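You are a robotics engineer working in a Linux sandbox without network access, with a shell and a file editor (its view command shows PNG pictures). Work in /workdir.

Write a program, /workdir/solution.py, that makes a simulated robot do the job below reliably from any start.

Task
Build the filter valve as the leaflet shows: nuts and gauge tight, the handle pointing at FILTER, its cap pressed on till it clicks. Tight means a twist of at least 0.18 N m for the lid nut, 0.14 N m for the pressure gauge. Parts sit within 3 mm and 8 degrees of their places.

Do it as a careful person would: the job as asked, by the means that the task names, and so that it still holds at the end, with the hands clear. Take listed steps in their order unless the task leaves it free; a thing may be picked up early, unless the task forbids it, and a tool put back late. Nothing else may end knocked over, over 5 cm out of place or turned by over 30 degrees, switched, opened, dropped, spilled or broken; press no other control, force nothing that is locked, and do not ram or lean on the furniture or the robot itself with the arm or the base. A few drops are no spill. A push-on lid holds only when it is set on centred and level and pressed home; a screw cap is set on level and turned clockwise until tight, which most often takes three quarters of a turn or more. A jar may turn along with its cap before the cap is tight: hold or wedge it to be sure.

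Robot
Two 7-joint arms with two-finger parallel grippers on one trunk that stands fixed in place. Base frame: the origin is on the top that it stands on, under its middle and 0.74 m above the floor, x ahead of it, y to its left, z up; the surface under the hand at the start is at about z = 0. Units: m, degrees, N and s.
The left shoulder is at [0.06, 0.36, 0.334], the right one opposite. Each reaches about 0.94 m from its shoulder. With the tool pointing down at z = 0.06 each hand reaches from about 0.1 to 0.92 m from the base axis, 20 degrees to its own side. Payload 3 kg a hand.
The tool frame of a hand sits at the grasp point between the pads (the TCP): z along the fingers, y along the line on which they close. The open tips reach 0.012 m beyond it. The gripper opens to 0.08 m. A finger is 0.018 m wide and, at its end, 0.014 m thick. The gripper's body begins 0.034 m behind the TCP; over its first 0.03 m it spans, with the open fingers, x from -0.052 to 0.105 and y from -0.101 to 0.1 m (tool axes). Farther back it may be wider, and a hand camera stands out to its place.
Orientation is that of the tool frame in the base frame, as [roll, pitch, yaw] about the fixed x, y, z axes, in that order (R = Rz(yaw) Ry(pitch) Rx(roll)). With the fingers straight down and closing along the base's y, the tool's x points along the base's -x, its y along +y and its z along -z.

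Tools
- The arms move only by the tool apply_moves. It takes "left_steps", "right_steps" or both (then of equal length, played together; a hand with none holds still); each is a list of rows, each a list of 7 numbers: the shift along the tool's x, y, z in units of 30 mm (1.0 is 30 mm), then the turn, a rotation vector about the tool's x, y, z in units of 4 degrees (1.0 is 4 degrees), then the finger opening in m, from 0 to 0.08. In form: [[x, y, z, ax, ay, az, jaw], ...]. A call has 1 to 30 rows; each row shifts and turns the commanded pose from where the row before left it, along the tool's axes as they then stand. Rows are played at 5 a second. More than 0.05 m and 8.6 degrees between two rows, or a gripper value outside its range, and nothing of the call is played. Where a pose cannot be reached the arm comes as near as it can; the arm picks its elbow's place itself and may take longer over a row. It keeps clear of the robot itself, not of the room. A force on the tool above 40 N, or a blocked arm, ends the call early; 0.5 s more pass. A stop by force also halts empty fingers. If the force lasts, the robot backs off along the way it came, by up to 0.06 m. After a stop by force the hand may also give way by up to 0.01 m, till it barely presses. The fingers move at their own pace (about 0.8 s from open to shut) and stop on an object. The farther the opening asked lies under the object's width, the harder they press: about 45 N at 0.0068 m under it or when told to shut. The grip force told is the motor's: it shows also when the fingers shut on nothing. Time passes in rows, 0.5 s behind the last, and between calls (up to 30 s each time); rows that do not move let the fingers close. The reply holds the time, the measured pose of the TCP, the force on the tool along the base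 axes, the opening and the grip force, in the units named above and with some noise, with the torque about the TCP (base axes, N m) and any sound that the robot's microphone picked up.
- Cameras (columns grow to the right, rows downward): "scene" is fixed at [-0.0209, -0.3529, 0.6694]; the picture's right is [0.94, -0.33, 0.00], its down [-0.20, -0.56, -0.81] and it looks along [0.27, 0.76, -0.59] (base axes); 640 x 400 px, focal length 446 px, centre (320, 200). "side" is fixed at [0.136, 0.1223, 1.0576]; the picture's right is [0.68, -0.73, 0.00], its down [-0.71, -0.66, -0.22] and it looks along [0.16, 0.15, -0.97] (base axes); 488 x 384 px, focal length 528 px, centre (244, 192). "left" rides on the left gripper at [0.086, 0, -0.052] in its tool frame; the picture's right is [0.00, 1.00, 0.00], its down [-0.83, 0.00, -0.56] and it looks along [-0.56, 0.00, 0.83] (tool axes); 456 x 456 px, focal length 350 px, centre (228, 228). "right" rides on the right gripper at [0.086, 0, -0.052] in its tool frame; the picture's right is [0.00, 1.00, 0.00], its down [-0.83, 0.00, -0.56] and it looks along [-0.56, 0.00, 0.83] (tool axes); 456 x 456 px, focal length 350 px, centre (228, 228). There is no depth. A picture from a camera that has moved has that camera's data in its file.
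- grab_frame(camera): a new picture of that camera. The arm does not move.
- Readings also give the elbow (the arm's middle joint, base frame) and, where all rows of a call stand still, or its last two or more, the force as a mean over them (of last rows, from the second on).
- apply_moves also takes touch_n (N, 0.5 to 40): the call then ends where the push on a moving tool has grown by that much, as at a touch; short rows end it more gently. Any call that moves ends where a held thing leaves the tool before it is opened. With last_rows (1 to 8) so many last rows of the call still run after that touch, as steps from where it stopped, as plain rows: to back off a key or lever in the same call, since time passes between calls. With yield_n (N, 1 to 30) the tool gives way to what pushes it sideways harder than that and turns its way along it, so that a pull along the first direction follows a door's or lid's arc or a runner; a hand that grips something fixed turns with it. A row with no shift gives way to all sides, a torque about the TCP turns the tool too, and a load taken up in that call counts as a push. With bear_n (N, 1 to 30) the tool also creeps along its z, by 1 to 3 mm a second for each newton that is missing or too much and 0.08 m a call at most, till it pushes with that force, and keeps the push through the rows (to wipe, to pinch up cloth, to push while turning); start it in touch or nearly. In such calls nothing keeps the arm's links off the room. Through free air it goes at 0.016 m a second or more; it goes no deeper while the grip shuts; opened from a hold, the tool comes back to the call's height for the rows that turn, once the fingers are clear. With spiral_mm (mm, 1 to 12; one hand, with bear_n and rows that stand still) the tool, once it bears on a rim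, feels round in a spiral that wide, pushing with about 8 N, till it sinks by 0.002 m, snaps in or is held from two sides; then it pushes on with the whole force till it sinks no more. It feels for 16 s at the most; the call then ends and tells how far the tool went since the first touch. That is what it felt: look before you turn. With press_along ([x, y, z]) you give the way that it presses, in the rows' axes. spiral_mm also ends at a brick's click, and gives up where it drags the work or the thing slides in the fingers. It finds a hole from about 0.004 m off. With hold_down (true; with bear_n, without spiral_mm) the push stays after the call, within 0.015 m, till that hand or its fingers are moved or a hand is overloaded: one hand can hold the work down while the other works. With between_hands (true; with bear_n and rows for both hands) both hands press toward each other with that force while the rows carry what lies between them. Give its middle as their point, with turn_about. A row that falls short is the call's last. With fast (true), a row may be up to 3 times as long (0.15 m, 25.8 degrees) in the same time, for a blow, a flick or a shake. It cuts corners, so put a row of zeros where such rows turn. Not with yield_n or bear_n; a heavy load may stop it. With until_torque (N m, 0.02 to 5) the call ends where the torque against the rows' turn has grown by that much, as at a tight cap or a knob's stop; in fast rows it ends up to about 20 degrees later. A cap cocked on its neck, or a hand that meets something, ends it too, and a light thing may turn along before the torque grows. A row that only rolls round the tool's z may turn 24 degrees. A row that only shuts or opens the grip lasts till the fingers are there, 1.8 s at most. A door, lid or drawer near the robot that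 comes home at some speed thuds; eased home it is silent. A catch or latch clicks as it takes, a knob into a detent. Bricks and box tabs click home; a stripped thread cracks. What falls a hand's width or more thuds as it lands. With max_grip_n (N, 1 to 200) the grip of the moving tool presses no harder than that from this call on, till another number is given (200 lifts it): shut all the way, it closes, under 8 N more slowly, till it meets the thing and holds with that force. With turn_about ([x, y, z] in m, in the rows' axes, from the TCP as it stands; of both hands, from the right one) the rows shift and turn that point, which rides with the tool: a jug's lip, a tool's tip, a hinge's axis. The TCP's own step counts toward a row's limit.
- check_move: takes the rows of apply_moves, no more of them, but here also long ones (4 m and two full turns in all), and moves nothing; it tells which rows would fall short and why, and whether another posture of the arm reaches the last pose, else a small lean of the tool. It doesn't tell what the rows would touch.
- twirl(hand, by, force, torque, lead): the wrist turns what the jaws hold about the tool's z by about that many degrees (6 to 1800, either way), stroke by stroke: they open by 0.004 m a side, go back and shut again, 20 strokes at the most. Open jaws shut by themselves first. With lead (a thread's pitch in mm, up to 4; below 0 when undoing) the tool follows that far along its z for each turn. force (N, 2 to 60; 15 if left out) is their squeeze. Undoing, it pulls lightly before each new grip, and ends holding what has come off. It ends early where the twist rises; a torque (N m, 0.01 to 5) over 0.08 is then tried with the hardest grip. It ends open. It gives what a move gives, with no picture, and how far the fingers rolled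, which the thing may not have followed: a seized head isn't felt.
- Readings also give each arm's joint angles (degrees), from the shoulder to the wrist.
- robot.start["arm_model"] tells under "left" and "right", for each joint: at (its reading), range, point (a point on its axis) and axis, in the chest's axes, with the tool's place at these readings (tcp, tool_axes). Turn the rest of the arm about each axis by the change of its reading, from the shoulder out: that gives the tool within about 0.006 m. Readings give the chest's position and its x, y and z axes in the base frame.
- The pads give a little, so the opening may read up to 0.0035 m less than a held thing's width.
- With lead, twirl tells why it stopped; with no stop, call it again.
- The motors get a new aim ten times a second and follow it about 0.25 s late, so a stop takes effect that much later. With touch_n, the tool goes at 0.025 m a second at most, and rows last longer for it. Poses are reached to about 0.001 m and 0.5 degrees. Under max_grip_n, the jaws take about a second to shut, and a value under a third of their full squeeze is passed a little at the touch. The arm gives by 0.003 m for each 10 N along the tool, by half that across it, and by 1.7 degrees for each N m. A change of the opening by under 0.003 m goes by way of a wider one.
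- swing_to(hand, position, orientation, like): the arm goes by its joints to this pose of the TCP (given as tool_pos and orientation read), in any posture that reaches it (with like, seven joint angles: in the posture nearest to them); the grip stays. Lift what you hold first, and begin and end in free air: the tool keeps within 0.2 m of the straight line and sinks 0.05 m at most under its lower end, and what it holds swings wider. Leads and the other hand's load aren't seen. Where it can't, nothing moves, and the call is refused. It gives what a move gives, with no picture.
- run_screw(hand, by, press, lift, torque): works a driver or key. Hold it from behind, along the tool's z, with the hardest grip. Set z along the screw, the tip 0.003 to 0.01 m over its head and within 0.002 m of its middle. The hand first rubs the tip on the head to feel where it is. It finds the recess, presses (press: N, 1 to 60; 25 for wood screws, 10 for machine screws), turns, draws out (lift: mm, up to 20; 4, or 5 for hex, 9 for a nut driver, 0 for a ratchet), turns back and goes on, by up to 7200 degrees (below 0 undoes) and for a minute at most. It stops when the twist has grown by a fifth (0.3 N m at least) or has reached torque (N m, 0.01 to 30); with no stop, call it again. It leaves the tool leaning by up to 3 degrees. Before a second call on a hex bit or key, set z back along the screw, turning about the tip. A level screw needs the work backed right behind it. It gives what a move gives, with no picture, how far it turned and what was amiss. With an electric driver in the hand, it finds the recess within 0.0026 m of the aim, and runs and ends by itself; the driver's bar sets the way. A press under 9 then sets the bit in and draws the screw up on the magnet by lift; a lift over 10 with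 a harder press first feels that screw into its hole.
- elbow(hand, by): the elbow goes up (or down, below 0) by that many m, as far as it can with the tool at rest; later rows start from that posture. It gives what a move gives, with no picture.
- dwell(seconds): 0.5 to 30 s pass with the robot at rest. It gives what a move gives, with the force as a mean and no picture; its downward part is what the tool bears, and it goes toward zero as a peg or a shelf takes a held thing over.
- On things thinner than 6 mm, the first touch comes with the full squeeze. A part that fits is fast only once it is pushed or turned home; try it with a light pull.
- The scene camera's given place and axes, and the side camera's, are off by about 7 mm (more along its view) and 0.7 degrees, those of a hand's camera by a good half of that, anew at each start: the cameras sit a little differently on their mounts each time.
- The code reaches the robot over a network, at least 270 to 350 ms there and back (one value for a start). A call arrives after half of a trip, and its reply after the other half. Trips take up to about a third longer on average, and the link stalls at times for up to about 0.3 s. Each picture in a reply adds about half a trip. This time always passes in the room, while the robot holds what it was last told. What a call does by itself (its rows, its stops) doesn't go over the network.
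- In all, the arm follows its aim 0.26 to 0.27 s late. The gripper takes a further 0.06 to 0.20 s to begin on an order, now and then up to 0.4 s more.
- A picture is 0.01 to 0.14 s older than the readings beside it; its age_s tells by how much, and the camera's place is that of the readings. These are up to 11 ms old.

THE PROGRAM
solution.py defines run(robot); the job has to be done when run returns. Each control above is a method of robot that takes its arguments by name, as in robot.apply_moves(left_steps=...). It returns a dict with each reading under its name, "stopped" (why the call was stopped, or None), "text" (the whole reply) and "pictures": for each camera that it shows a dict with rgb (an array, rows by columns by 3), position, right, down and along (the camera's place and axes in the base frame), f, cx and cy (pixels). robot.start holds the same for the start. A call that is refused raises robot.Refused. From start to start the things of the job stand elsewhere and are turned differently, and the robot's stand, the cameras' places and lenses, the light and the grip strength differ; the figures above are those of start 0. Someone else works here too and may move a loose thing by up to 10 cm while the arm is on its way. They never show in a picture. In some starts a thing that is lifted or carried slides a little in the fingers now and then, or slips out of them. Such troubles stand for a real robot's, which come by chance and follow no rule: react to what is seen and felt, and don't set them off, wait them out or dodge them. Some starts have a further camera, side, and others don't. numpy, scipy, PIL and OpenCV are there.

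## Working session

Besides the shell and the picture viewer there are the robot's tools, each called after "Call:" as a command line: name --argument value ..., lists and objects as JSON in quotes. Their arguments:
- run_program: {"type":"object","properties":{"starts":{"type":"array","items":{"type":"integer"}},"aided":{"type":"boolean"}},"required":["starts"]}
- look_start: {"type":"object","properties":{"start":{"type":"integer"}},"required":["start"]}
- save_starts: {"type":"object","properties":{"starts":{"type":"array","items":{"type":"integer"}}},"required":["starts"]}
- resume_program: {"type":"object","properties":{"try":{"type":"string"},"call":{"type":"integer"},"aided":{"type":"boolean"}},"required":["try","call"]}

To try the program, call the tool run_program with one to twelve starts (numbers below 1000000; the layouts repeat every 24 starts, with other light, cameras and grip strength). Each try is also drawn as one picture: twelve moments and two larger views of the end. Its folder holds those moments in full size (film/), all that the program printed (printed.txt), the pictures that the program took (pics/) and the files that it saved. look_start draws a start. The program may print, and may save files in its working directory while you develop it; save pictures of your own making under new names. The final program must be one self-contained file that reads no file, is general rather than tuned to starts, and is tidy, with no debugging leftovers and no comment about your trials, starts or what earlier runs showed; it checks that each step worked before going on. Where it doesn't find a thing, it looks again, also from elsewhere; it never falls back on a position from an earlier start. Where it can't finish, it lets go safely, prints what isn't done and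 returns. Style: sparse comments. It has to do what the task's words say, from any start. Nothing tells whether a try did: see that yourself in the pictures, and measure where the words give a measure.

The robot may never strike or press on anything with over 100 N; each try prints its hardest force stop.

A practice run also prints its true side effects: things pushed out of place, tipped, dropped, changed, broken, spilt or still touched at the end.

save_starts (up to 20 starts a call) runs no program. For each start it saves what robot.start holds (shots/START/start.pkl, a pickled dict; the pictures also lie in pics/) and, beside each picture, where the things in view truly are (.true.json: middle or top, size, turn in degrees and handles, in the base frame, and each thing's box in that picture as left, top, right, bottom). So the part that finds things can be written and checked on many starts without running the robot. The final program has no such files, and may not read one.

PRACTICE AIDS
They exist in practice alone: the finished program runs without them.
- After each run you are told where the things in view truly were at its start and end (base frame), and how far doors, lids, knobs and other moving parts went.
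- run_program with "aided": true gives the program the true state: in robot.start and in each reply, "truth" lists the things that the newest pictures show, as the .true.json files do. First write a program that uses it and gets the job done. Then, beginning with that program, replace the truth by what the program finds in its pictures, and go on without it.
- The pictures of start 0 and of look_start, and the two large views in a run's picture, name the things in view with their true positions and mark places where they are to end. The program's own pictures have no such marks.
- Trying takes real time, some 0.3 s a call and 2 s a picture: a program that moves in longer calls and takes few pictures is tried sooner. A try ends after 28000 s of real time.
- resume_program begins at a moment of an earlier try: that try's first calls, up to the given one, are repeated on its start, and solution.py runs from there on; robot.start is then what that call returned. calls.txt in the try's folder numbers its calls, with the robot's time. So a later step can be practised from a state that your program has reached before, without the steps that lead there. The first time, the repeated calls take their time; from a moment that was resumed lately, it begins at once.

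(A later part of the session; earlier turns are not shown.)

```bash
cd /workdir && cat src/30_vision.py src/35_find.py
```

```text
# ---------------------------------------------------------------- measuring in pictures

CAMERA_AT = np.array([0.0866, 0.0, -0.0524])
CAMERA_ALONG = np.array([-0.562, 0.0, 0.827])


def ramp(value, zero, one):
    return np.clip((value - zero) / (one - zero), 0, 1)


class Shot:
    """A picture of the hand camera; `mount` is the shared correction of its given place (mm, degrees)."""

    def __init__(self, picture, mount, gap):
        self.rgb, self.mount, self.gap = np.asarray(picture["rgb"]), mount, gap
        self.image = cv2.GaussianBlur((self.rgb / 255.0).astype(np.float32) ** 0.7, (0, 0), 0.7)
        self.f, self.centre = picture["f"], np.array([picture["cx"], picture["cy"]]) - 0.5
        u, _, vt = np.linalg.svd(np.array([picture["right"], picture["down"], picture["along"]], float).T)
        self.given = np.array(picture["position"], float), u @ vt
        right = np.array([0.0, 1.0, 0.0])
        axes = self.given[1] @ np.array([right, np.cross(CAMERA_ALONG, right), CAMERA_ALONG])
        self.tool = self.given[0] - axes @ CAMERA_AT, axes

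    def camera(self):
        eye, axes = self.given
        return eye + axes @ self.mount[:3] / 1000, axes @ from_rotvec(self.mount[3:])

    def project(self, points):
        eye, axes = self.camera()
        seen = (points - eye) @ axes
        return seen[..., :2] / np.maximum(seen[..., 2:], 1e-3) * self.f + self.centre

    def on_level(self, pixels, z):
        eye, axes = self.camera()
        xy = (np.asarray(pixels, float) - self.centre) / self.f
        rays = np.concatenate([xy, np.ones(xy.shape[:-1] + (1,))], -1) @ axes.T
        return eye + rays * ((z - eye[2]) / np.minimum(rays[..., 2], -1e-3))[..., None]

    def sample(self, pixels, image=None):
        pixels = np.asarray(pixels, np.float32)
        return cv2.remap(self.image if image is None else image, pixels[..., 0], pixels[..., 1],
                         cv2.INTER_LINEAR, borderMode=cv2.BORDER_REPLICATE)

    @cached_property
    def colours(self):
        """How much each pixel is of each colour, judged against the mat round it."""
        log = np.log(cv2.GaussianBlur(self.rgb.astype(np.float32), (0, 0), 0.7) + 6)
        green, warm, light = log[..., 1] - (log[..., 0] + log[..., 2]) / 2, log[..., 0] - log[..., 2], log.mean(2)
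        sure = (green > 0.07) & (abs(warm - 0.05) < 0.3)
        if sure.sum() > 2000:
            green, warm = green - np.median(green[sure]) + 0.125, warm - np.median(warm[sure])
        plain = ramp(abs(warm), 0.3, 0.17)
        mat, grey = plain * ramp(green, 0.055, 0.095), plain * ramp(green, 0.095, 0.055)
        light -= ndimage.uniform_filter(light * mat, 101) / (ndimage.uniform_filter(mat, 101) + 1e-4)
        found = {"white": plain * ramp(green, 0.12, 0.08) * ramp(light, 0.15, 0.35), "dark": grey * ramp(light, 0.4, 0.2),
                 "red": ramp(warm, 0.25, 0.45) * ramp(green, 0.05, -0.04), "blue": ramp(warm, -0.25, -0.45),
                 "yellow": ramp(warm, 0.3, 0.5) * ramp(green, 0.04, 0.11), "brass": ramp(warm, 0.05, 0.25),
                 "mat": mat * ramp(light, 0.45, 0.3), "grey": ramp(green, 0.11, 0.06) * ramp(light, -0.3, 0.0) * plain}
        found["dull"] = np.maximum(plain * ramp(light, 0.4, 0.2), ramp(light, -0.2, -0.5))
        found["other"] = plain * np.maximum(grey, ramp(abs(light), 0.15, 0.4))
        return found

    @cached_property
    def open_view(self):
        """A picture that is 1 where the table can be seen past the fingers."""
        pixels = np.stack(np.meshgrid(*map(np.arange, self.rgb.shape[1::-1])), -1)
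        return self.shows(self.on_level(pixels.reshape(-1, 2), 0.0)).reshape(pixels.shape[:2]).astype(np.float32)

    def shows(self, points, others=()):
        """Which points lie in the picture and behind neither a finger nor one of the other parts."""
        pixels = self.project(points)
        clear = ((pixels > 5) & (pixels < np.array(self.rgb.shape[1::-1]) - 6)).all(-1)
        eye = self.camera()[0]
        origin, axes = self.tool
        start, run = (eye - origin) @ axes, (points - eye) @ axes + 1e-12
        for side in (-1, 1):
            for half, inner, outer, back, front in ((0.0105, -0.0005, 0.017, -0.013, 0.0135),
                                                    (0.0125, 0.003, 0.032, -0.05, -0.008)):
                corners = np.array([[-half, side * (self.gap / 2 + inner), back],
                                    [half, side * (self.gap / 2 + outer), front]])
                cuts = (corners[:, None] - start) / run
                clear &= cuts.min(0).max(-1) > np.minimum(cuts.max(0).min(-1), 1.0)
        for other in others:
            clear &= ~hidden((points - other.p) @ other.R, (eye - other.p) @ other.R, other.shape.solids, 0.002)
        return clear


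def hidden(points, eye, solids, grow):
    """Whether the line of sight to each point passes through an upright cylinder."""
    run = (eye - points)[:, None]
    off = points[:, None, :2] - solids[:, :2]
    a, b = (run[..., :2] ** 2).sum(-1) + 1e-12, (off * run[..., :2]).sum(-1)
    root = b * b - a * ((off ** 2).sum(-1) - (solids[:, 2] + grow) ** 2)
    half = np.sqrt(np.maximum(root, 0))
    low, high = [(z - points[:, None, 2]) / run[..., 2] for z in (solids[:, 3] - grow, solids[:, 4] + grow)]
    enter = np.maximum(np.maximum((-b - half) / a, np.minimum(low, high)), 0)
    return ((root > 0) & (enter < np.minimum((-b + half) / a, np.maximum(low, high)))).any(1)


def visible_edges(shot, part, others=()):
    """The part's edge points in view (own frame), their pixels and the edges' normals in the picture."""
    eye = (shot.camera()[0] - part.p) @ part.R
    points, tangents = part.shape.edges(eye)
    keep = ~hidden(points, eye, part.shape.opaque, -0.0007) & shot.shows(part.p + points @ part.R.T, others)
    points, tangents = points[keep], tangents[keep]
    pixels = shot.project(part.p + points @ part.R.T)
    along = shot.project(part.p + (points + 1e-4 * tangents) @ part.R.T) - pixels
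    return points, pixels, along[:, ::-1] * [1, -1] / (np.linalg.norm(along, axis=1, keepdims=True) + 1e-12)


def find_edges(shot, pixels, normals, reach):
    """Offset and strength of the likeliest edge within `reach` pixels along each normal."""
    steps = np.arange(-reach - 1, reach + 1.01, 0.25)
    profile = shot.sample(pixels[:, None] + normals[:, None] * steps[:, None])
    slope = np.linalg.norm(profile[:, 4:] - profile[:, :-4], axis=2)
    slope = ndimage.gaussian_filter1d(slope, 1.0, axis=1, mode="nearest")
    steps = steps[3:-3]
    before, middle, after = slope[:, :-2], slope[:, 1:-1], slope[:, 2:]
    peaks = np.where((middle >= after) & (middle > before), middle, 0)
    best = np.arange(len(pixels)), np.argmax(peaks * np.exp(-0.5 * (steps / reach) ** 2), 1)
    bend = np.minimum(before[best] - 2 * middle[best] + after[best], -1e-9)
    return steps[best[1]] + np.clip(0.125 * (before[best] - after[best]) / bend, -0.25, 0.25), peaks[best]


def square(span, step, axes=np.eye(3)[:2]):
    ticks = np.arange(-int(span / step), int(span / step) + 1) * step
    return np.stack(np.meshgrid(ticks, ticks), -1).reshape(-1, 2) @ axes


def search(shot, part, shifts, turns=(np.eye(3),), others=(), pivot=0.0):
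    """Shift the part, and turn it about a point of its axis, to where its edges best match the picture."""
    p, R = part.p, part.R
    step = np.linalg.norm(shifts[1] - shifts[0]) * shot.f / np.linalg.norm(shot.given[0] - p)
    soft = cv2.GaussianBlur(shot.image, (0, 0), max(0.5, 0.4 * step))
    best = (-1.0, p, R)
    for change in turns:
        part.R = R @ change
        part.p = p + pivot * (R - part.R)[:, 2]
        points, _, normals = visible_edges(shot, part, others)
        if len(points) < 12:
            continue
        thin = slice(None, None, 1 + len(points) // 260)
        pixels = shot.project(part.p + shifts[:, None] + points[thin] @ part.R.T)
        across, along = (np.linalg.norm(shot.sample(pixels + way, soft) - shot.sample(pixels - way, soft), axis=2)
                         for way in (normals[thin], normals[thin, ::-1] * [1, -1]))
        score = np.sqrt(np.clip(across - 1.5 * along, 0, 0.25)).mean(1)
        if score.max() > best[0]:
            best = (score.max(), part.p + shifts[score.argmax()], part.R)
    _, part.p, part.R = best


def fit(shots, part, free, others=(), reaches=(3, 2, 1.5, 1.2), frame=None, calibrate=False):
    """Refine the part's pose on its edges. `free` lists shifts (0-2) and turns (3-5) along `frame`'s axes.

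    Returns the share of edge points that lie on an edge in the pictures."""
    frame = np.eye(3) if frame is None else frame
    free, mount = list(free), shots[0].mount
    p, R, first_mount = part.p, part.R, mount.copy()

    def place(x):
        change = np.zeros(6)
        change[free] = x[:len(free)]
        part.p, part.R = p + frame @ change[:3] / 1000, from_rotvec(frame @ change[3:]) @ R
        if calibrate:
            mount[:] = first_mount + x[len(free):]

    def misses(x):
        place(x)
        return np.concatenate([((shot.project(part.p + points @ part.R.T) - goals) * normals).sum(1)
                               for shot, points, goals, normals in marks])

    x = np.zeros(len(free) + 6 * calibrate)
    for reach in reaches:
        marks, strengths = [], []
        for shot in shots:
            points, pixels, normals = visible_edges(shot, part, others)
            if len(points):
                offsets, strength = find_edges(shot, pixels, normals, reach)
                marks.append((shot, points, pixels + normals * offsets[:, None], normals))
                strengths.append(strength)
        if sum(map(len, strengths)) < 12:
            return 0.0
        trust = np.clip((np.concatenate(strengths) - 0.012) / 0.035, 0, 1)
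        miss = misses(x)
        J = np.stack([(misses(x + 0.01 * e) - miss) / 0.01 for e in np.eye(len(x))], 1)
        move = np.zeros(len(x))
        for _ in range(5):
            weight = trust / (1 + ((miss + J @ move) / (reach / 3)) ** 2)
            move = -np.linalg.solve(J.T @ (weight[:, None] * J) + 0.05 * np.eye(len(x)), J.T @ (weight * miss))
        x += move
        miss = misses(x)
    return float(np.mean((abs(miss) < 0.9) * trust))


def fit_mount(shots, body):
    """Find the camera's true place on the hand, and the body's pose, from several views of the body."""
    mount, p, R, points = shots[0].mount, body.p, body.R, body.shape.points[::6]

    def misses(x):
        body.p, body.R, mount[:] = p + [x[0] / 1000, x[1] / 1000, 0], turn(2, x[2]) @ R, x[3:]
        off = np.array([shot.project(body.p + points @ body.R.T) for shot in shots]) - goals
        return np.r_[off.ravel(), mount / [4, 4, 4, 0.4, 0.4, 0.4]]

    goals = []
    for shot in shots:
        seen = Part("body", p, heading(R[:, 0]))
        search(shot, seen, np.vstack([square(0.021, 0.0015) + [0, 0, z] for z in (0, -0.007, 0.007)]), turn(2, [-2, 0, 2]))
        fit([shot], seen, [0, 1, 2, 5], reaches=(4, 3, 2, 1.5))
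        goals.append(shot.project(seen.p + points @ seen.R.T))
    misses(optimize.least_squares(misses, np.r_[0, 0, 0, mount], loss="soft_l1").x)
    return fit(shots, body, body.freedom, calibrate=True, reaches=(4, 3, 2, 1.5, 1.2, 1.2))


# ---------------------------------------------------------------- finding things

COUNTS = {"body": 1, "lid": 1, "rotor": 1, "gasket": 1, "handle": 1, "gauge": 1, "collar": 1, "seat": 2, "cap": 1,
          "nut": 4, "spring": 1}

# Rings round a part's axis (radii and height in mm) and the colour that each has from above.
LOOKS = {
    "body": [("dark", 0, 58, 55), ("mat", 115, 125, 55)],
    "lid": [("dark", 0, 58, 14), ("mat", 66, 76, 14)],
    "rotor": [("white", 18, 48, 8), ("mat", 56, 66, 8)],
    "gasket": [("red", 48.5, 52, 5), ("mat", 58, 66, 5)],
    "handle": [("blue", 10.5, 13.5, 18), ("dull", 0, 4, 18), ("mat", 22, 32, 18)],
    "gauge": [("white", 0, 8, 30), ("white", 8, 17, 30), ("mat", 27, 35, 30)],
    "collar": [("white", 11, 19, 8), ("dull", 0, 5, 8), ("mat", 25, 31, 8)],
    "seat": [("yellow", 11, 15.5, 8), ("dull", 0, 5, 8), ("mat", 21, 27, 8)],
    "cap": [("red", 0, 10, 11), ("mat", 17, 24, 11)],
    "nut": [("grey", 7.5, 10.5, 16), ("brass", 0, 5.5, 16), ("mat", 18, 25, 16)],
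    "spring": [("other", 10, 15, 12), ("dull", 0, 8, 12), ("mat", 21, 27, 12)],
}


def likely_places(shot, kind, step=0.002):
    """Places where the picture has the part's colours, with a score from 0 to 1."""
    ticks = np.arange(-0.3, 0.3, step)
    plane = np.stack(np.meshgrid(ticks, ticks, [0.0]), -1)[:, :, 0] + shot.on_level(shot.centre, 0.0)
    score = 1.0
    for colour, inner, outer, z in LOOKS[kind]:
        pixels = shot.project(plane + [0, 0, z / 1000])
        seen = shot.sample(pixels, shot.open_view)
        reach = np.arange(-outer // 2, outer // 2 + 2) * step * 1000
        radius = np.hypot(*np.meshgrid(reach[abs(reach) <= outer], reach[abs(reach) <= outer]))
        band = ((radius >= inner) & (radius <= outer)).astype(np.float32)
        share, part = (cv2.filter2D(m, -1, band / band.sum()) for m in (seen, seen * shot.sample(pixels, shot.colours[colour])))
        score = score * part / np.maximum(share, 0.6 if colour == "mat" else 0.9)
    peaks = (score > 0.2) & (score == ndimage.maximum_filter(score, 15))
    return sorted(zip(score[peaks], plane[peaks]), key=lambda peak: -peak[0])


def settle(shot, part, span, others=()):
    """Match a part of any turn near its supposed place; returns the quality of the fit."""
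    if part.kind != "handle":
        search(shot, part, square(span, max(0.001, span / 30)), others=others)
        fit([shot], part, [0, 1], others)
    if part.kind in PERIODS:
        turns = np.arange(0, PERIODS[part.kind], 30 if part.kind == "spring" else 2.5)
        solids = part.shape.solids
        tops = (solids[:, None, [0, 1, 4]] + 0.7 * solids[:, None, 2:3] * unit(np.arange(0, 360, 45))).reshape(-1, 3)
        tops = part.p + tops @ (part.R @ turn(2, turns)).transpose(0, 2, 1)
        bare = np.where(shot.shows(tops.reshape(-1, 3)).reshape(len(turns), -1),
                        shot.sample(shot.project(tops), shot.colours["mat"]), 0.1).mean(1)
        turns = turns[bare < bare.min() + 0.04] if part.kind in ("body", "lid", "handle") else turns
        search(shot, part, square(span if part.kind == "handle" else 0.0015, 0.0015), turn(2, turns), others)
    return fit([shot], part, part.freedom, others)


def sightings(shot, kinds):
    """Parts that a picture from above seems to show, each with a score from its colours and its edges."""
    found = []
    for kind in kinds:
        for score, place in likely_places(shot, kind)[:COUNTS[kind] + 2]:
            part = Part(kind, place)
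            part.score = score * settle(shot, part, 0.014 if kind in ("body", "lid") else 0.003)
            found.append(part)
    return found


def choose(candidates, wanted, chosen=()):
    """Add the best candidates of each kind that do not overlap what is already chosen."""
    chosen = list(chosen)
    for part in sorted(candidates, key=lambda part: -part.score):
        taken = np.vstack([c.cylinders() for c in chosen] + [np.zeros((0, 5))])
        free = np.linalg.norm(taken[:, :2] - part.p[:2], axis=1) > taken[:, 2] + 0.6 * part.shape.solids[0, 2]
        if free.all() and part.score > 0.25 and sum(c.kind == part.kind for c in chosen) < wanted[part.kind]:
            chosen.append(part)
    return chosen


def obstacle_heights(shots, parts, grid, cell):
    """Heights of whatever else stands on the table: the leaflet slopes away, the rest is taken as upright."""
    def seen(colour):
        return np.max([shot.sample(shot.project(grid), shot.open_view * cv2.blur(shot.colours[colour], (5, 5)))
                       for shot in shots], axis=0)

    def patches(colour, size):
        return ndimage.binary_dilation(ndimage.binary_opening(seen(colour) > 0.6, np.ones((size, size))), np.ones((11, 5)))

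    free = (seen("mat") > 0.5) | (grid[..., 0] < 0.2)
    for x, y, r, _, top in (cylinder for part in parts for cylinder in part.cylinders()):
        free |= np.hypot(grid[..., 0] - x, grid[..., 1] - y) < r + 0.006 + 0.2 * top
    taken = ndimage.binary_opening(~free, np.ones((2, 2)))
    along = grid[..., 0] - np.maximum.accumulate(np.where(taken, -1.0, grid[..., 0]), axis=0)
    bulk = ndimage.maximum_filter(ndimage.distance_transform_edt(taken) * cell, 13)
    leaflet = patches("grey", 2) & ~patches("brass", 7)
    upright = np.where(bulk < 0.04, 1.5 * bulk + 0.01, 0.125 * ~leaflet)
    return np.where(taken, np.clip(np.maximum(1.4 * along, upright), 0, 0.27), 0)
```

```bash
cd /workdir && cat src/40_arm.py
```

```text
# ---------------------------------------------------------------- room and motion

def box_points(x, y, z, spacing=0.011):
    """Points on the sides and the front face of a box in the tool frame."""
    grid = np.meshgrid(*[np.linspace(a, b, int(np.ceil(abs(b - a) / s)) + 1)
                         for (a, b), s in zip((x, y, z), (spacing, spacing, 2 * spacing))])
    points = np.stack(grid, -1).reshape(-1, 3)
    return points[np.isin(points[:, 0], x) | np.isin(points[:, 1], y) | (points[:, 2] == max(z))]


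PALM = np.vstack([box_points((-0.031, 0.031), (-0.101, 0.101), (-0.078, -0.034)),
                  box_points((-0.052, -0.04), (-0.019, 0.019), (-0.08, -0.04)),
                  box_points((0.072, 0.107), (-0.015, 0.015), (-0.07, -0.036))])


def finger_points(gap):
    tip = box_points((-0.009, 0.009), (gap / 2, gap / 2 + 0.014), (-0.008, 0.012), 0.009)
    shank = box_points((-0.011, 0.011), (gap / 2 + 0.01, gap / 2 + 0.026), (-0.034, -0.02))
    one = np.vstack([tip, shank])
    return np.vstack([one, one * [1, -1, 1]])


def distance(points, solids, limit):
    """How far the points lie from the nearest of some upright cylinders, up to `limit`."""
    gap, low, high = np.full(len(points), limit, np.float32), points.min(0) - limit, points.max(0) + limit
    for x, y, r, z0, z1 in solids.tolist():
        if low[0] - r < x < high[0] + r and low[1] - r < y < high[1] + r and z1 > low[2] and z0 < high[2]:
            out, up = np.hypot(points[:, 0] - x, points[:, 1] - y) - r, np.maximum(points[:, 2] - z1, z0 - points[:, 2])
            gap = np.minimum(gap, np.where((out > 0) & (up > 0), np.hypot(out, up), np.maximum(out, up)))
    return gap


class Room:
    """What the arm has to keep clear of: the parts, and a height map of everything else on the table."""

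    CELL = 0.008
    LOW, HIGH = np.array([-0.2, -0.6, 0.0]), np.array([0.88, 1.1, 0.4])
    # The trunk, which leans back, and the stands of the arms, as upright cylinders.
    ROBOT = np.array([(x, 0, 0.04, -1, 0.11) for x in (-0.05, 0, 0.035)]
                     + [(-0.03 * k, 0, 0.025, -1, 0.16 + 0.15 * k) for k in range(7)]
                     + [(x, y, r, -1, top) for y in (-0.36, 0.36)
                        for x, r, top in ((0.072, 0.091, 0.093), (0.072, 0.075, 0.3), (-0.03, 0.075, 0.1))])

    def __init__(self):
        self.parts = []
        ticks = [np.arange(a, b, self.CELL) for a, b in zip(self.LOW, self.HIGH)]
        self.grid = np.stack(np.meshgrid(*ticks[:2], [0.0], indexing="ij"), -1)[:, :, 0]
        self.levels = ticks[2]
        self.set_heights(np.where(self.grid[..., 0] > 0.5, 0.27, 0.12))

    def set_heights(self, heights):
        solid = (heights[..., None] > 0) & (self.levels <= heights[..., None])
        self.field = ((ndimage.distance_transform_edt(~solid) - ndimage.distance_transform_edt(solid))
                      * self.CELL - self.CELL / 2).astype(np.float32)

    def clearance(self, points, skip=(), limit=0.15):
        """Distance of each point from the nearest obstacle other than the table."""
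        flat = points.reshape(-1, 3).astype(np.float32)
        gap = ndimage.map_coordinates(self.field, (flat - self.LOW).T / self.CELL, order=1, mode="nearest")
        gap = np.minimum(gap + np.maximum(flat[:, 2] - self.HIGH[2], 0), distance(flat, self.ROBOT, limit))
        low, high = flat.min(0) - limit - 0.16, flat.max(0) + limit + 0.16
        for part in self.parts:
            if part not in skip and (low < part.p).all() and (part.p < high).all():
                local = (flat - part.p.astype(np.float32)) @ part.R.astype(np.float32)
                gap = np.minimum(gap, distance(local, part.shape.solids, limit))
        return gap.reshape(points.shape[:-1])


class Trouble(Exception):
    """A step did not work as it should."""


class OutOfReach(Trouble):
    pass


class Missing(Trouble):
    pass


class BodyMoved(Trouble):
    pass


class Misplaced(Trouble):
    """A loose part is not where or how it was thought to lie."""

    def __init__(self, part, message):
        super().__init__(message)
        self.part = part


# The arm swings to the first of the poses and goes through the others by rows.
Option = namedtuple("Option", "poses cost detail", defaults=[0.0, None])


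class Journey:
    """Finds postures to swing through on the way to a goal, clear of the room and with the hand about upright."""

    def __init__(self, arm, goal):
        self.arm, self.kin, self.need = arm, arm.kin, 0.04
        self.ends = np.array([arm.q, goal])
        self.places, (self.own, self.room) = arm.kin.tool(self.ends)[0], arm.gaps(self.ends)

    def margins(self, q):
        """How much more clearance than needed the postures have; near the ends of the way less is needed."""
        own, room = self.arm.gaps(q)
        away = np.linalg.norm(self.kin.tool(q)[0][..., None, :] - self.places, axis=-1)
        need = (np.minimum(self.room - 0.004, 0.8 * self.room) + 0.25 * away).min(-1).clip(max=self.need)
        return np.stack([own - min(0.015, self.own.min() - 0.003), room - need], -1)

    def clear(self, a, b):
        q = np.linspace(a, b, int(abs(b - a).max() / 3) + 3)
        return self.margins(q).min() > 0 and self.kin.tool(q)[1][:, 2, 2].max() < -0.6

    def length(self, a, b):
        return max(abs(b - a)[:6].max(), 0.4 * abs(b - a)[6], 200 * np.linalg.norm(np.subtract(*self.kin.tool([a, b])[0])))

    def branch(self, tree, toward, count):
        """A new leaf: straight above the root at first, later a random one that tends up and to the other end."""
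        if count < 3:
            p, R = self.kin.tool(tree[0][0])
            return tree[0] + [self.kin.follow(tree[0], p + [0, 0, 0.06 * (count + 1)], R)[0][0]]
        dice = self.arm.dice
        stem = tree[dice.integers(len(tree))]
        leaves = stem[-1] + dice.normal(size=(max(4, 400 // count), 7)) * dice.uniform(6, 30)
        p, R = self.kin.tool(leaves)
        merit = (np.minimum(p[:, 2], 0.26) - 0.4 * R[:, 2, 2] - np.linalg.norm(leaves - toward, axis=1) / 1000
                 - (self.kin.slack(leaves).min(1) < 4))
        return stem + [leaves[merit.argmax()]]

    def explore(self):
        if self.clear(*self.ends):
            return list(self.ends)
        trees = [[[end]] for end in self.ends]
        for count in range(500):
            side = count % 2
            new = self.branch(trees[side], self.ends[1 - side], count // 2)
            if self.kin.slack(new[-1]).min() < 3 or not self.clear(*new[-2:]):
                continue
            trees[side].append(new)
            for near in sorted(trees[1 - side], key=lambda way: np.linalg.norm(way[-1] - new[-1]))[:3]:
                if self.clear(new[-1], near[-1]):
                    return self.shorten(near + new[::-1] if side else new + near[::-1])
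        return None

    def shorten(self, way, longest=np.inf):
        short = [way[0]]
        while len(way) > 1:
            way = way[next(k for k in range(len(way) - 1, 0, -1)
                           if k == 1 or (self.length(way[0], way[k]) < longest and self.clear(way[0], way[k]))):]
            short.append(way[0])
        return short

    def faults(self, q):
        p, R = self.kin.tool(q)
        height = p[..., 2] + R[..., 2, :] @ self.arm.load.mean(0)
        return np.concatenate([40 * (R @ self.arm.upward)[..., :2], 70 * (height[..., None] - 0.07),
                               1200 * np.minimum(self.margins(q) - 0.014, 0), 2 * np.minimum(self.kin.slack(q) - 7, 0)], -1)

    def level_out(self, way):
        """Bend a way toward carrying the load upright and low."""
        q = np.vstack([np.linspace(a, b, int(self.length(a, b) / 8) + 2)[:-1] for a, b in zip(way, way[1:])] + [way[-1]])
        spring = np.kron(np.diff(np.eye(len(q)), 1, axis=0), np.diag([0.6] * 6 + [0.25]))
        for damping in np.linspace(0.2, 2, 10 if len(q) > 2 else 0):
            f = self.faults(q[1:-1, None] + 0.5 * np.eye(8, 7, -1))
            J = np.vstack([linalg.block_diag(*((f[:, 1:] - f[:, :1]) / 0.5).transpose(0, 2, 1)), spring[:, 7:-7]])
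            step = np.linalg.solve(J.T @ J + damping * np.eye(J.shape[1]), J.T @ np.r_[f[:, 0].ravel(), spring @ q.ravel()])
            q[1:-1] -= step.reshape(-1, 7) / max(1, abs(step).max() / 5)
        return list(q)

    def way(self):
        best = way = self.explore()
        if way and len(self.arm.load):
            self.need = 0.03
            for _ in range(5):
                way = self.level_out(way)
                if all(self.clear(a, b) for a, b in zip(way, way[1:])):
                    best = self.shorten(way, 26)
                way = self.shorten(way, 15)
        return best


class Arm:
    def __init__(self, robot, hand, state, room):
        self.robot, self.hand, self.state, self.room = robot, hand, state, room
        self.kin = Kinematics(robot.start, hand)
        self.aim, self.jaw = self.pose, 0.08
        self.mount = np.zeros(6)
        self.other = None
        self.load, self.upward = np.zeros((0, 3)), None
        self.target, self.tried, self.heard = self.q, [], False
        self.dice = np.random.default_rng(0)

    def read(self, name):
        return np.array(self.state[f"{self.hand}_{name}"], float)

    @property
    def pose(self):
        return self.read("tool_pos"), Rotation.from_euler("xyz", self.read("orientation"), degrees=True).as_matrix()

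    @property
    def q(self):
        return self.read("joint angles")

    @property
    def gap(self):
        return float(self.read("finger_gap"))

    def call(self, control, **arguments):
        try:
            reply = getattr(self.robot, control)(**arguments)
        except self.robot.Refused as refusal:
            raise OutOfReach("the robot refused a move") from refusal
        self.state.update(reply)
        self.heard |= any(sound in str(reply.get("heard")) for sound in ("snap", "click"))
        return reply

    def shot(self):
        picture = self.robot.grab_frame(camera=self.hand)["pictures"][self.hand]
        return Shot(picture, self.mount, self.gap)

    def rows(self, stops):
        """Rows through the given (place, axes, opening) stops, from the commanded pose on."""
        rows, (p0, R0) = [], self.aim
        for p, R, jaw in stops:
            rows.append([*(R0.T @ (p - p0) / 0.03).tolist(), *(rotvec(R0.T @ R) / 4).tolist(), float(jaw)])
            p0, R0 = p, R
        return {f"{self.hand}_steps": rows}

    def play(self, stops, **guards):
        """Play the stops; returns why the call was stopped, if it was."""
        for first in range(0, len(stops), 30):
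            batch, start = stops[first:first + 30], self.aim
            stopped = self.call("apply_moves", **self.rows(batch), **guards)["stopped"]
            self.aim, self.jaw = batch[-1][:2], batch[-1][2]
            if stopped or guards.keys() & {"bear_n", "yield_n"}:
                self.aim = self.pose
                if np.linalg.norm(rotvec(start[1].T @ batch[-1][1])) < 0.1 and "yield_n" not in guards:
                    self.aim = self.aim[0], start[1]
            if stopped:
                return stopped
        return None

    def path(self, p, R=None, step=0.02, jaw=None, ease=True, start=None):
        """Stops along a straight line that slow down toward its end."""
        p0, R0 = start or self.aim
        p, R = np.asarray(p, float), R0 if R is None else R
        twist = rotvec(R0.T @ R)
        count = max(np.linalg.norm(p - p0) / step, np.linalg.norm(twist) / 7, 1)
        if ease and np.linalg.norm(p - p0) > 0.004:
            shares = np.sin(np.linspace(0, np.pi / 2, int(np.ceil(1.6 * count)) + 3)[1:])
        else:
            shares = np.linspace(0, 1, int(np.ceil(count - 1e-6)) + 1)[1:]
        return [(p0 + s * (p - p0), R0 @ from_rotvec(s * twist), self.jaw if jaw is None else jaw) for s in shares]

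    def line(self, p, R=None, step=0.02, jaw=None, ease=True, **guards):
        return self.play(self.path(p, R, step, jaw, ease), **guards)

    def move(self, *way, **settings):
        """A line that nothing should stop."""
        if self.line(*way, **settings):
            raise Trouble("the arm was stopped on its way")

    def draw_back(self, distance, step=0.012):
        p, R = self.aim
        self.move(p - distance * R[:, 2], step=step)

    def grip(self, jaw, force=200):
        return self.play([(*self.aim, jaw)] * 2, max_grip_n=force)

    def can_follow(self, *poses):
        reply = self.robot.check_move(**self.rows([(p, R, self.jaw) for p, R in poses]))
        return "fall short" not in reply["text"]

    def gaps(self, q, hand=True):
        """Clearance of postures from the robot itself and from the room."""
        balls = self.kin.balls(q)
        own = np.minimum(ball_gap(balls, balls, LIMB, TRUNK) - 0.038,
                         ball_gap(balls, self.other.kin.balls(self.other.q), ~TRUNK) - 0.015)
        links = (BALL_LINK > 2) & ((BALL_LINK < 7) | (BALL_AT[:, 2] < -0.11))
        points, radii = balls[..., links, :], BALL_RADIUS[links]
        if hand:
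            p, R = self.kin.tool(q)
            carried = np.vstack([PALM[::5], finger_points(self.gap)[::4], self.load])
            points = np.concatenate([points, p[..., None, :] + carried @ np.swapaxes(R, -1, -2)], -2)
            radii = np.r_[radii, np.zeros(len(carried))]
        return own, (np.minimum(self.room.clearance(points), points[..., 2]) - radii).min(-1)

    def swing(self, start, goal, longest=60.0):
        """Swing from posture to posture in legs, short enough to keep the arm on the checked way."""
        span = abs(goal - start)[:6].max()
        if span <= longest:
            p, R = self.kin.tool(goal)
            try:
                reply = self.call("swing_to", hand=self.hand, position=p.tolist(), like=goal.tolist(),
                                  orientation=Rotation.from_matrix(R).as_euler("xyz", degrees=True).tolist())
                self.aim = self.pose if reply["stopped"] else (p, R)
                if reply["stopped"]:
                    raise Trouble("the arm was stopped on its way")
                return True
            except OutOfReach:
                if span < 5:
                    return False
        stops = np.linspace(start, goal, max(2, int(np.ceil(span / longest))) + 1)
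        return all(self.swing(a, b) for a, b in zip(stops, stops[1:]))

    def travel(self, goal):
        way = Journey(self, goal).way()
        return way is not None and all(self.swing(a, b) for a, b in zip(way, way[1:]))

    def plans(self, options, opening, skip=(), floor=0.0008):
        """Rank the options, each with the postures in which the arm could begin it."""
        places, axes = (np.array([[pose[k] for pose in option.poses] for option in options]) for k in (0, 1))
        hand = np.vstack([PALM, finger_points(opening)])
        wanted = np.r_[np.full(len(PALM), 0.016), np.full(len(hand) - len(PALM), 0.008)]
        points = places[:, :, None] + hand @ np.swapaxes(axes, -1, -2)
        spare = np.where(points[..., 2] < floor, -9, self.room.clearance(points, skip, 0.016) / wanted).min((1, 2))
        costs = np.array([option.cost for option in options]) + 3 * (1 - spare) ** 2 + 4 * (spare < 0.25)
        found, tried = [], 0
        for k in np.argsort(costs):
            if tried >= 24 or (tried >= 6 and costs[k] > min(f[0] for f in found) + 0.5):
                break
            first = self.kin.postures(places[k, 0], axes[k, 0]) if spare[k] > 0.05 else []
            if not len(first):
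                continue
            chain, good = [first], True
            for p, R in options[k].poses[1:]:
                q, arrived = self.kin.follow(chain[-1], p, R)
                chain, good = chain + [q], good & arrived
            chain = np.array(chain)
            own, room = self.gaps(chain, hand=False)
            slack = self.kin.slack(chain).min((0, 2))
            good &= (slack > 3) & (own[0] > 0.012) & (own.min(0) > 0.001) & (room.min(0) > 0.01)
            cost = (costs[k] + 1.5 * np.clip(1 - slack / 20, 0, 1) ** 2 + 1.5 * np.clip(1 - own.min(0) / 0.04, 0, 1) ** 2
                    + 2 * np.clip(1 - room.min(0) / 0.06, 0, 1) ** 2 + np.linalg.norm(chain[:2] - first, axis=2).max(0) / 80
                    + np.linalg.norm((first - self.q) * [1, 1, 1, 1, 1, 1, 0.4], axis=1) / 500
                    + (first[:, 1] / 110) ** 4 + 0.5 * (first[:, 2] / 120) ** 2
                    + sum(abs(first - q).max(1) < 30 for q in self.tried))
            chosen = []
            for i in np.flatnonzero(good)[np.argsort(cost[good])]:
                if len(chosen) < 3 and all(abs(first[i] - first[j]).max() > 40 for j in chosen):
                    chosen.append(i)
                    found.append((cost[i], options[k], first[i]))
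            tried += bool(chosen)
        return sorted(found, key=lambda f: f[0])

    def approach(self, options, opening, **limits):
        """Go to the first pose of the best option that the arm can carry out, and return that option."""
        for _, option, posture in self.plans(options, opening, **limits)[:14] if options else ():
            self.target = posture
            if self.travel(posture):
                self.aim = option.poses[0]
                if len(option.poses) == 1 or self.can_follow(*option.poses[1:]):
                    return option
        raise OutOfReach("no way for the arm to get there")


def descent(p, R, back):
    return [(p - back * R[:, 2], R), (p, R)]
```

```bash
cd /workdir && cat src/50_look.py
```

```text
# ---------------------------------------------------------------- keeping track of the table

LOOKOUTS = np.array([(0.12, 0.7), (0.4, 0.72), (0.42, 0.42), (0.42, 0.12), (0.4, -0.18), (0.16, -0.14), (0.17, 0.12)])
SECOND_LOOKOUTS = np.array([(0.3, -0.35), (0.3, -0.05), (0.5, 0.27), (0.3, 0.27), (0.3, 0.56), (0.5, 0.57),
                            (0.3, 0.9), (0.0, 0.6)])
ALL_YAWS = np.arange(0, 360, 10)


class Lookout:
    def __init__(self, robot):
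        state = dict(robot.start)
        self.room = Room()
        self.arm, self.helper = (Arm(robot, hand, state, self.room) for hand in ("left", "right"))
        self.arm.other, self.helper.other = self.helper, self.arm
        self.body, self.middle, self.fitted = None, None, {}
        self.held = self.hold = self.width = self.sure = self.looks = None
        self.last_seen = {}

    def loose(self, kind=None):
        return [part for part in self.room.parts if part is not self.body and kind in (None, part.kind)]

    def wanted(self):
        """How many parts of each kind should still be lying on the table."""
        used = [kind for kind, _ in self.fitted.values()] + ["body"] + ([self.held.kind] if self.held else [])
        return {kind: count - used.count(kind) for kind, count in COUNTS.items()}

    def view(self, target, distance, yaws, leans):
        """Take a picture of a place from the handiest of the given directions."""
        options = [Option([(target - R @ (CAMERA_AT + distance * CAMERA_ALONG), R)], 0.4 * rank)
                   for rank, lean in enumerate(leans) for R in tool_axes(yaws, lean)]
        self.arm.approach(options, self.arm.gap, floor=0.03)
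        self.arm.move(*self.arm.aim)
        return self.arm.shot()

    def overviews(self, places, height=0.43):
        for x, y in places:
            try:
                yield self.view(np.array([x, y, 0.0]), height, ALL_YAWS[::2], (-34, -24, -14))
            except OutOfReach:
                continue

    def map_obstacles(self, shots):
        self.room.set_heights(obstacle_heights(shots, self.room.parts, self.room.grid, self.room.CELL))

    def survey(self):
        """Find the body, calibrate the hand camera on it, then find the other parts and the obstacles."""
        shots, seen = [], []
        for places in (LOOKOUTS, SECOND_LOOKOUTS):
            new = list(self.overviews(places))
            shots, seen = shots + new, seen + [part for shot in new for part in sightings(shot, ("body", "lid"))]
            self.map_obstacles(shots)
            if any(self.calibrate(part) for part in choose(seen, {"body": 2, "lid": 1}) if part.kind == "body"):
                break
        else:
            raise Trouble("the valve body was not found")
        self.room.parts, self.middle = [self.body], self.body.p
        self.take_stock(shots)
        ends = [end(self.room.parts, key=lambda part: part.p[1]).p[:2] for end in (min, max)]
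        new = list(self.overviews([xy for xy in ends if not LOOKOUTS[:, 1].min() - 0.05 < xy[1] < LOOKOUTS[:, 1].max() + 0.05]))
        self.take_stock(new)
        self.map_obstacles(shots + new)

    def calibrate(self, body):
        """Correct the hand camera's given place from several views of the body; tells whether they fit."""
        shots = []
        for yaw, lean, distance, aside in ((180, -34, 0.26, 0), (180, 0, 0.21, 0.05), (270, 0, 0.21, -0.05),
                                           (0, 0, 0.21, 0.05), (90, 0, 0.21, -0.05)):
            yaws = yaw + np.arange(-30, 31, 15) if shots else ALL_YAWS[::2]
            try:
                shots.append(self.view(body.at(z=60) + aside * unit(yaw + 90), distance, yaws, (lean, lean - 10)))
            except OutOfReach:
                continue
            if len(shots) == 1:
                settle(shots[0], body, 0.11)
        quality = len(shots) > 2 and fit_mount(shots, body)
        note("calibrated", self.arm.mount, body.p, body.yaw, quality)
        if quality > 0.62:
            self.body = body
            return True
        self.arm.mount[:] = 0
        return False

    def take_stock(self, shots):
        """Bring the list of loose parts up to date; those far from the rest are likely a neighbour's."""
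        wanted, seen = self.wanted(), []
        for shot in shots:
            for part in self.loose():
                if shot.shows(part.p + part.shape.radius * unit(ALL_YAWS[::4]), [self.body]).all():
                    part.score = min(part.score, 0.3)
            seen += sightings(shot, [kind for kind in wanted if wanted[kind]])
        for part in seen:
            part.score /= 1 + (np.linalg.norm(part.p - self.middle) / 0.7) ** 8
        self.room.parts = choose(self.loose() + seen, wanted, [self.body])

    def find_missing(self, needed=None):
        """Find again whatever has been lost sight of, and a part that is needed now."""
        for kind in COUNTS:
            if kind == "body" and kind in self.last_seen:
                self.find_body()
            elif kind in (needed, *self.last_seen) and len(self.loose(kind)) < self.wanted()[kind]:
                self.find(kind, self.last_seen.get(kind, []))
            self.last_seen.pop(kind, None)

    def find(self, kind, last_seen):
        """Look for a missing part round where it was last seen, then over the whole table."""
        near = [p[:2] + offset for offset in ((0, 0), (0.06, 0.1), (-0.06, -0.1)) for p in last_seen]
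        for shot in self.overviews(near + [*LOOKOUTS, *SECOND_LOOKOUTS]):
            self.take_stock([shot])
            note("looked for", kind, [(p.p[:2].round(3).tolist(), round(p.score, 2)) for p in self.loose(kind)])
            if len(self.loose(kind)) == self.wanted()[kind]:
                return
        raise Missing(f"the {kind} was not found")

    def find_body(self):
        place = self.body.p, self.body.R
        for shot in self.overviews([place[0][:2] + offset for offset in ((0, 0), (0, 0.08), (0, -0.08), (-0.08, 0))], 0.4):
            quality = settle(shot, self.body, 0.12, [self.held_at(shot.tool)] if self.held else [])
            note("looked for the body", self.body.p, self.body.yaw, quality)
            if quality > 0.45:
                return
            self.body.p, self.body.R = place
        raise Missing("the valve body was not found")

    def held_at(self, tool):
        """The held part, set to where the hand has it at this pose."""
        p, R = tool
        self.held.p, self.held.R = p + R @ self.hold[0], R @ self.hold[1]
        return self.held

    def measure_body(self, shot):
        """Match the body near where it was, and farther off if that does not fit well."""
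        body, others = self.body, [self.held_at(shot.tool)] if self.held else []
        place, best = (body.p, body.R), (0.0, body.p, body.R)
        for span, step, swing in ((0.003, 0.001, 2), (0.015, 0.0015, 16)):
            body.p, body.R = place
            search(shot, body, square(span, step), turn(2, np.arange(-swing, swing + 1, 1000 * step)), others)
            best = max(best, (fit([shot], body, body.freedom, others), body.p, body.R), key=lambda match: match[0])
            if best[0] > 0.62:
                break
        quality, body.p, body.R = best
        note("body", (body.p - place[0])[:2] * 1000, wrap(body.yaw - heading(place[1][:, 0])), quality)
        if quality < (0.33 if np.linalg.norm(body.p - place[0]) < 0.003 else 0.42):
            body.p, body.R = place
            raise BodyMoved("the body is not where it was")

    def record(self, name, kind=None, at=None):
        """Enter a part as fitted to the body, or with no `kind` strike it out."""
        self.fitted.pop(name, None)
        if kind:
            self.fitted[name] = kind, at
        self.body.shape = Assembly(self.fitted.values())

    def seen_on_body(self, shot, kind, at):
        """The height (mm) and turn at which a part shows on its place of the body, and the quality of that match."""
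        part = Part(kind, (0, 0), self.body.yaw)
        part.p = self.body.at(*at)
        turns = {"spring": np.arange(0, 360, 30), "handle": np.arange(-20, 21, 1)}.get(kind, [0])
        search(shot, part, np.arange(-8, 8.1, 0.5)[:, None] * [0, 0, 0.001], turn(2, turns))
        quality = fit([shot], part, [2, 5] if kind in PERIODS else [2])
        note("seen", kind, "at", 1000 * part.p[2], "for", float(at[2]), wrap(part.yaw - self.body.yaw), quality)
        return 1000 * part.p[2], wrap(part.yaw - self.body.yaw), quality

    def confirm(self, name, shot=None, leeway=None):
        """See that a fitted part is in its place, from further sides if need be; returns its height and turn."""
        kind, at = self.fitted[name]
        leeway = leeway or {"spring": 8, "seat": 4.5, "rotor": 3}.get(kind, 2.2)
        for aside in (0, 120, 120):
            if shot is None:
                yaws = heading(self.arm.pose[1][:, 0]) + aside + np.arange(-60, 61, 20)
                shot = self.view(self.body.at(*at), 0.19, yaws, (-10, -25))
            self.measure_body(shot)
            height, twist, quality = self.seen_on_body(shot, kind, at)
            if quality > 0.27 and abs(height - at[2]) < leeway:
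                return height, twist
            shot = None
        self.record(name)
        self.last_seen[kind] = [self.body.at(*at)]
        raise Trouble(f"the {kind} is not in its place")
```

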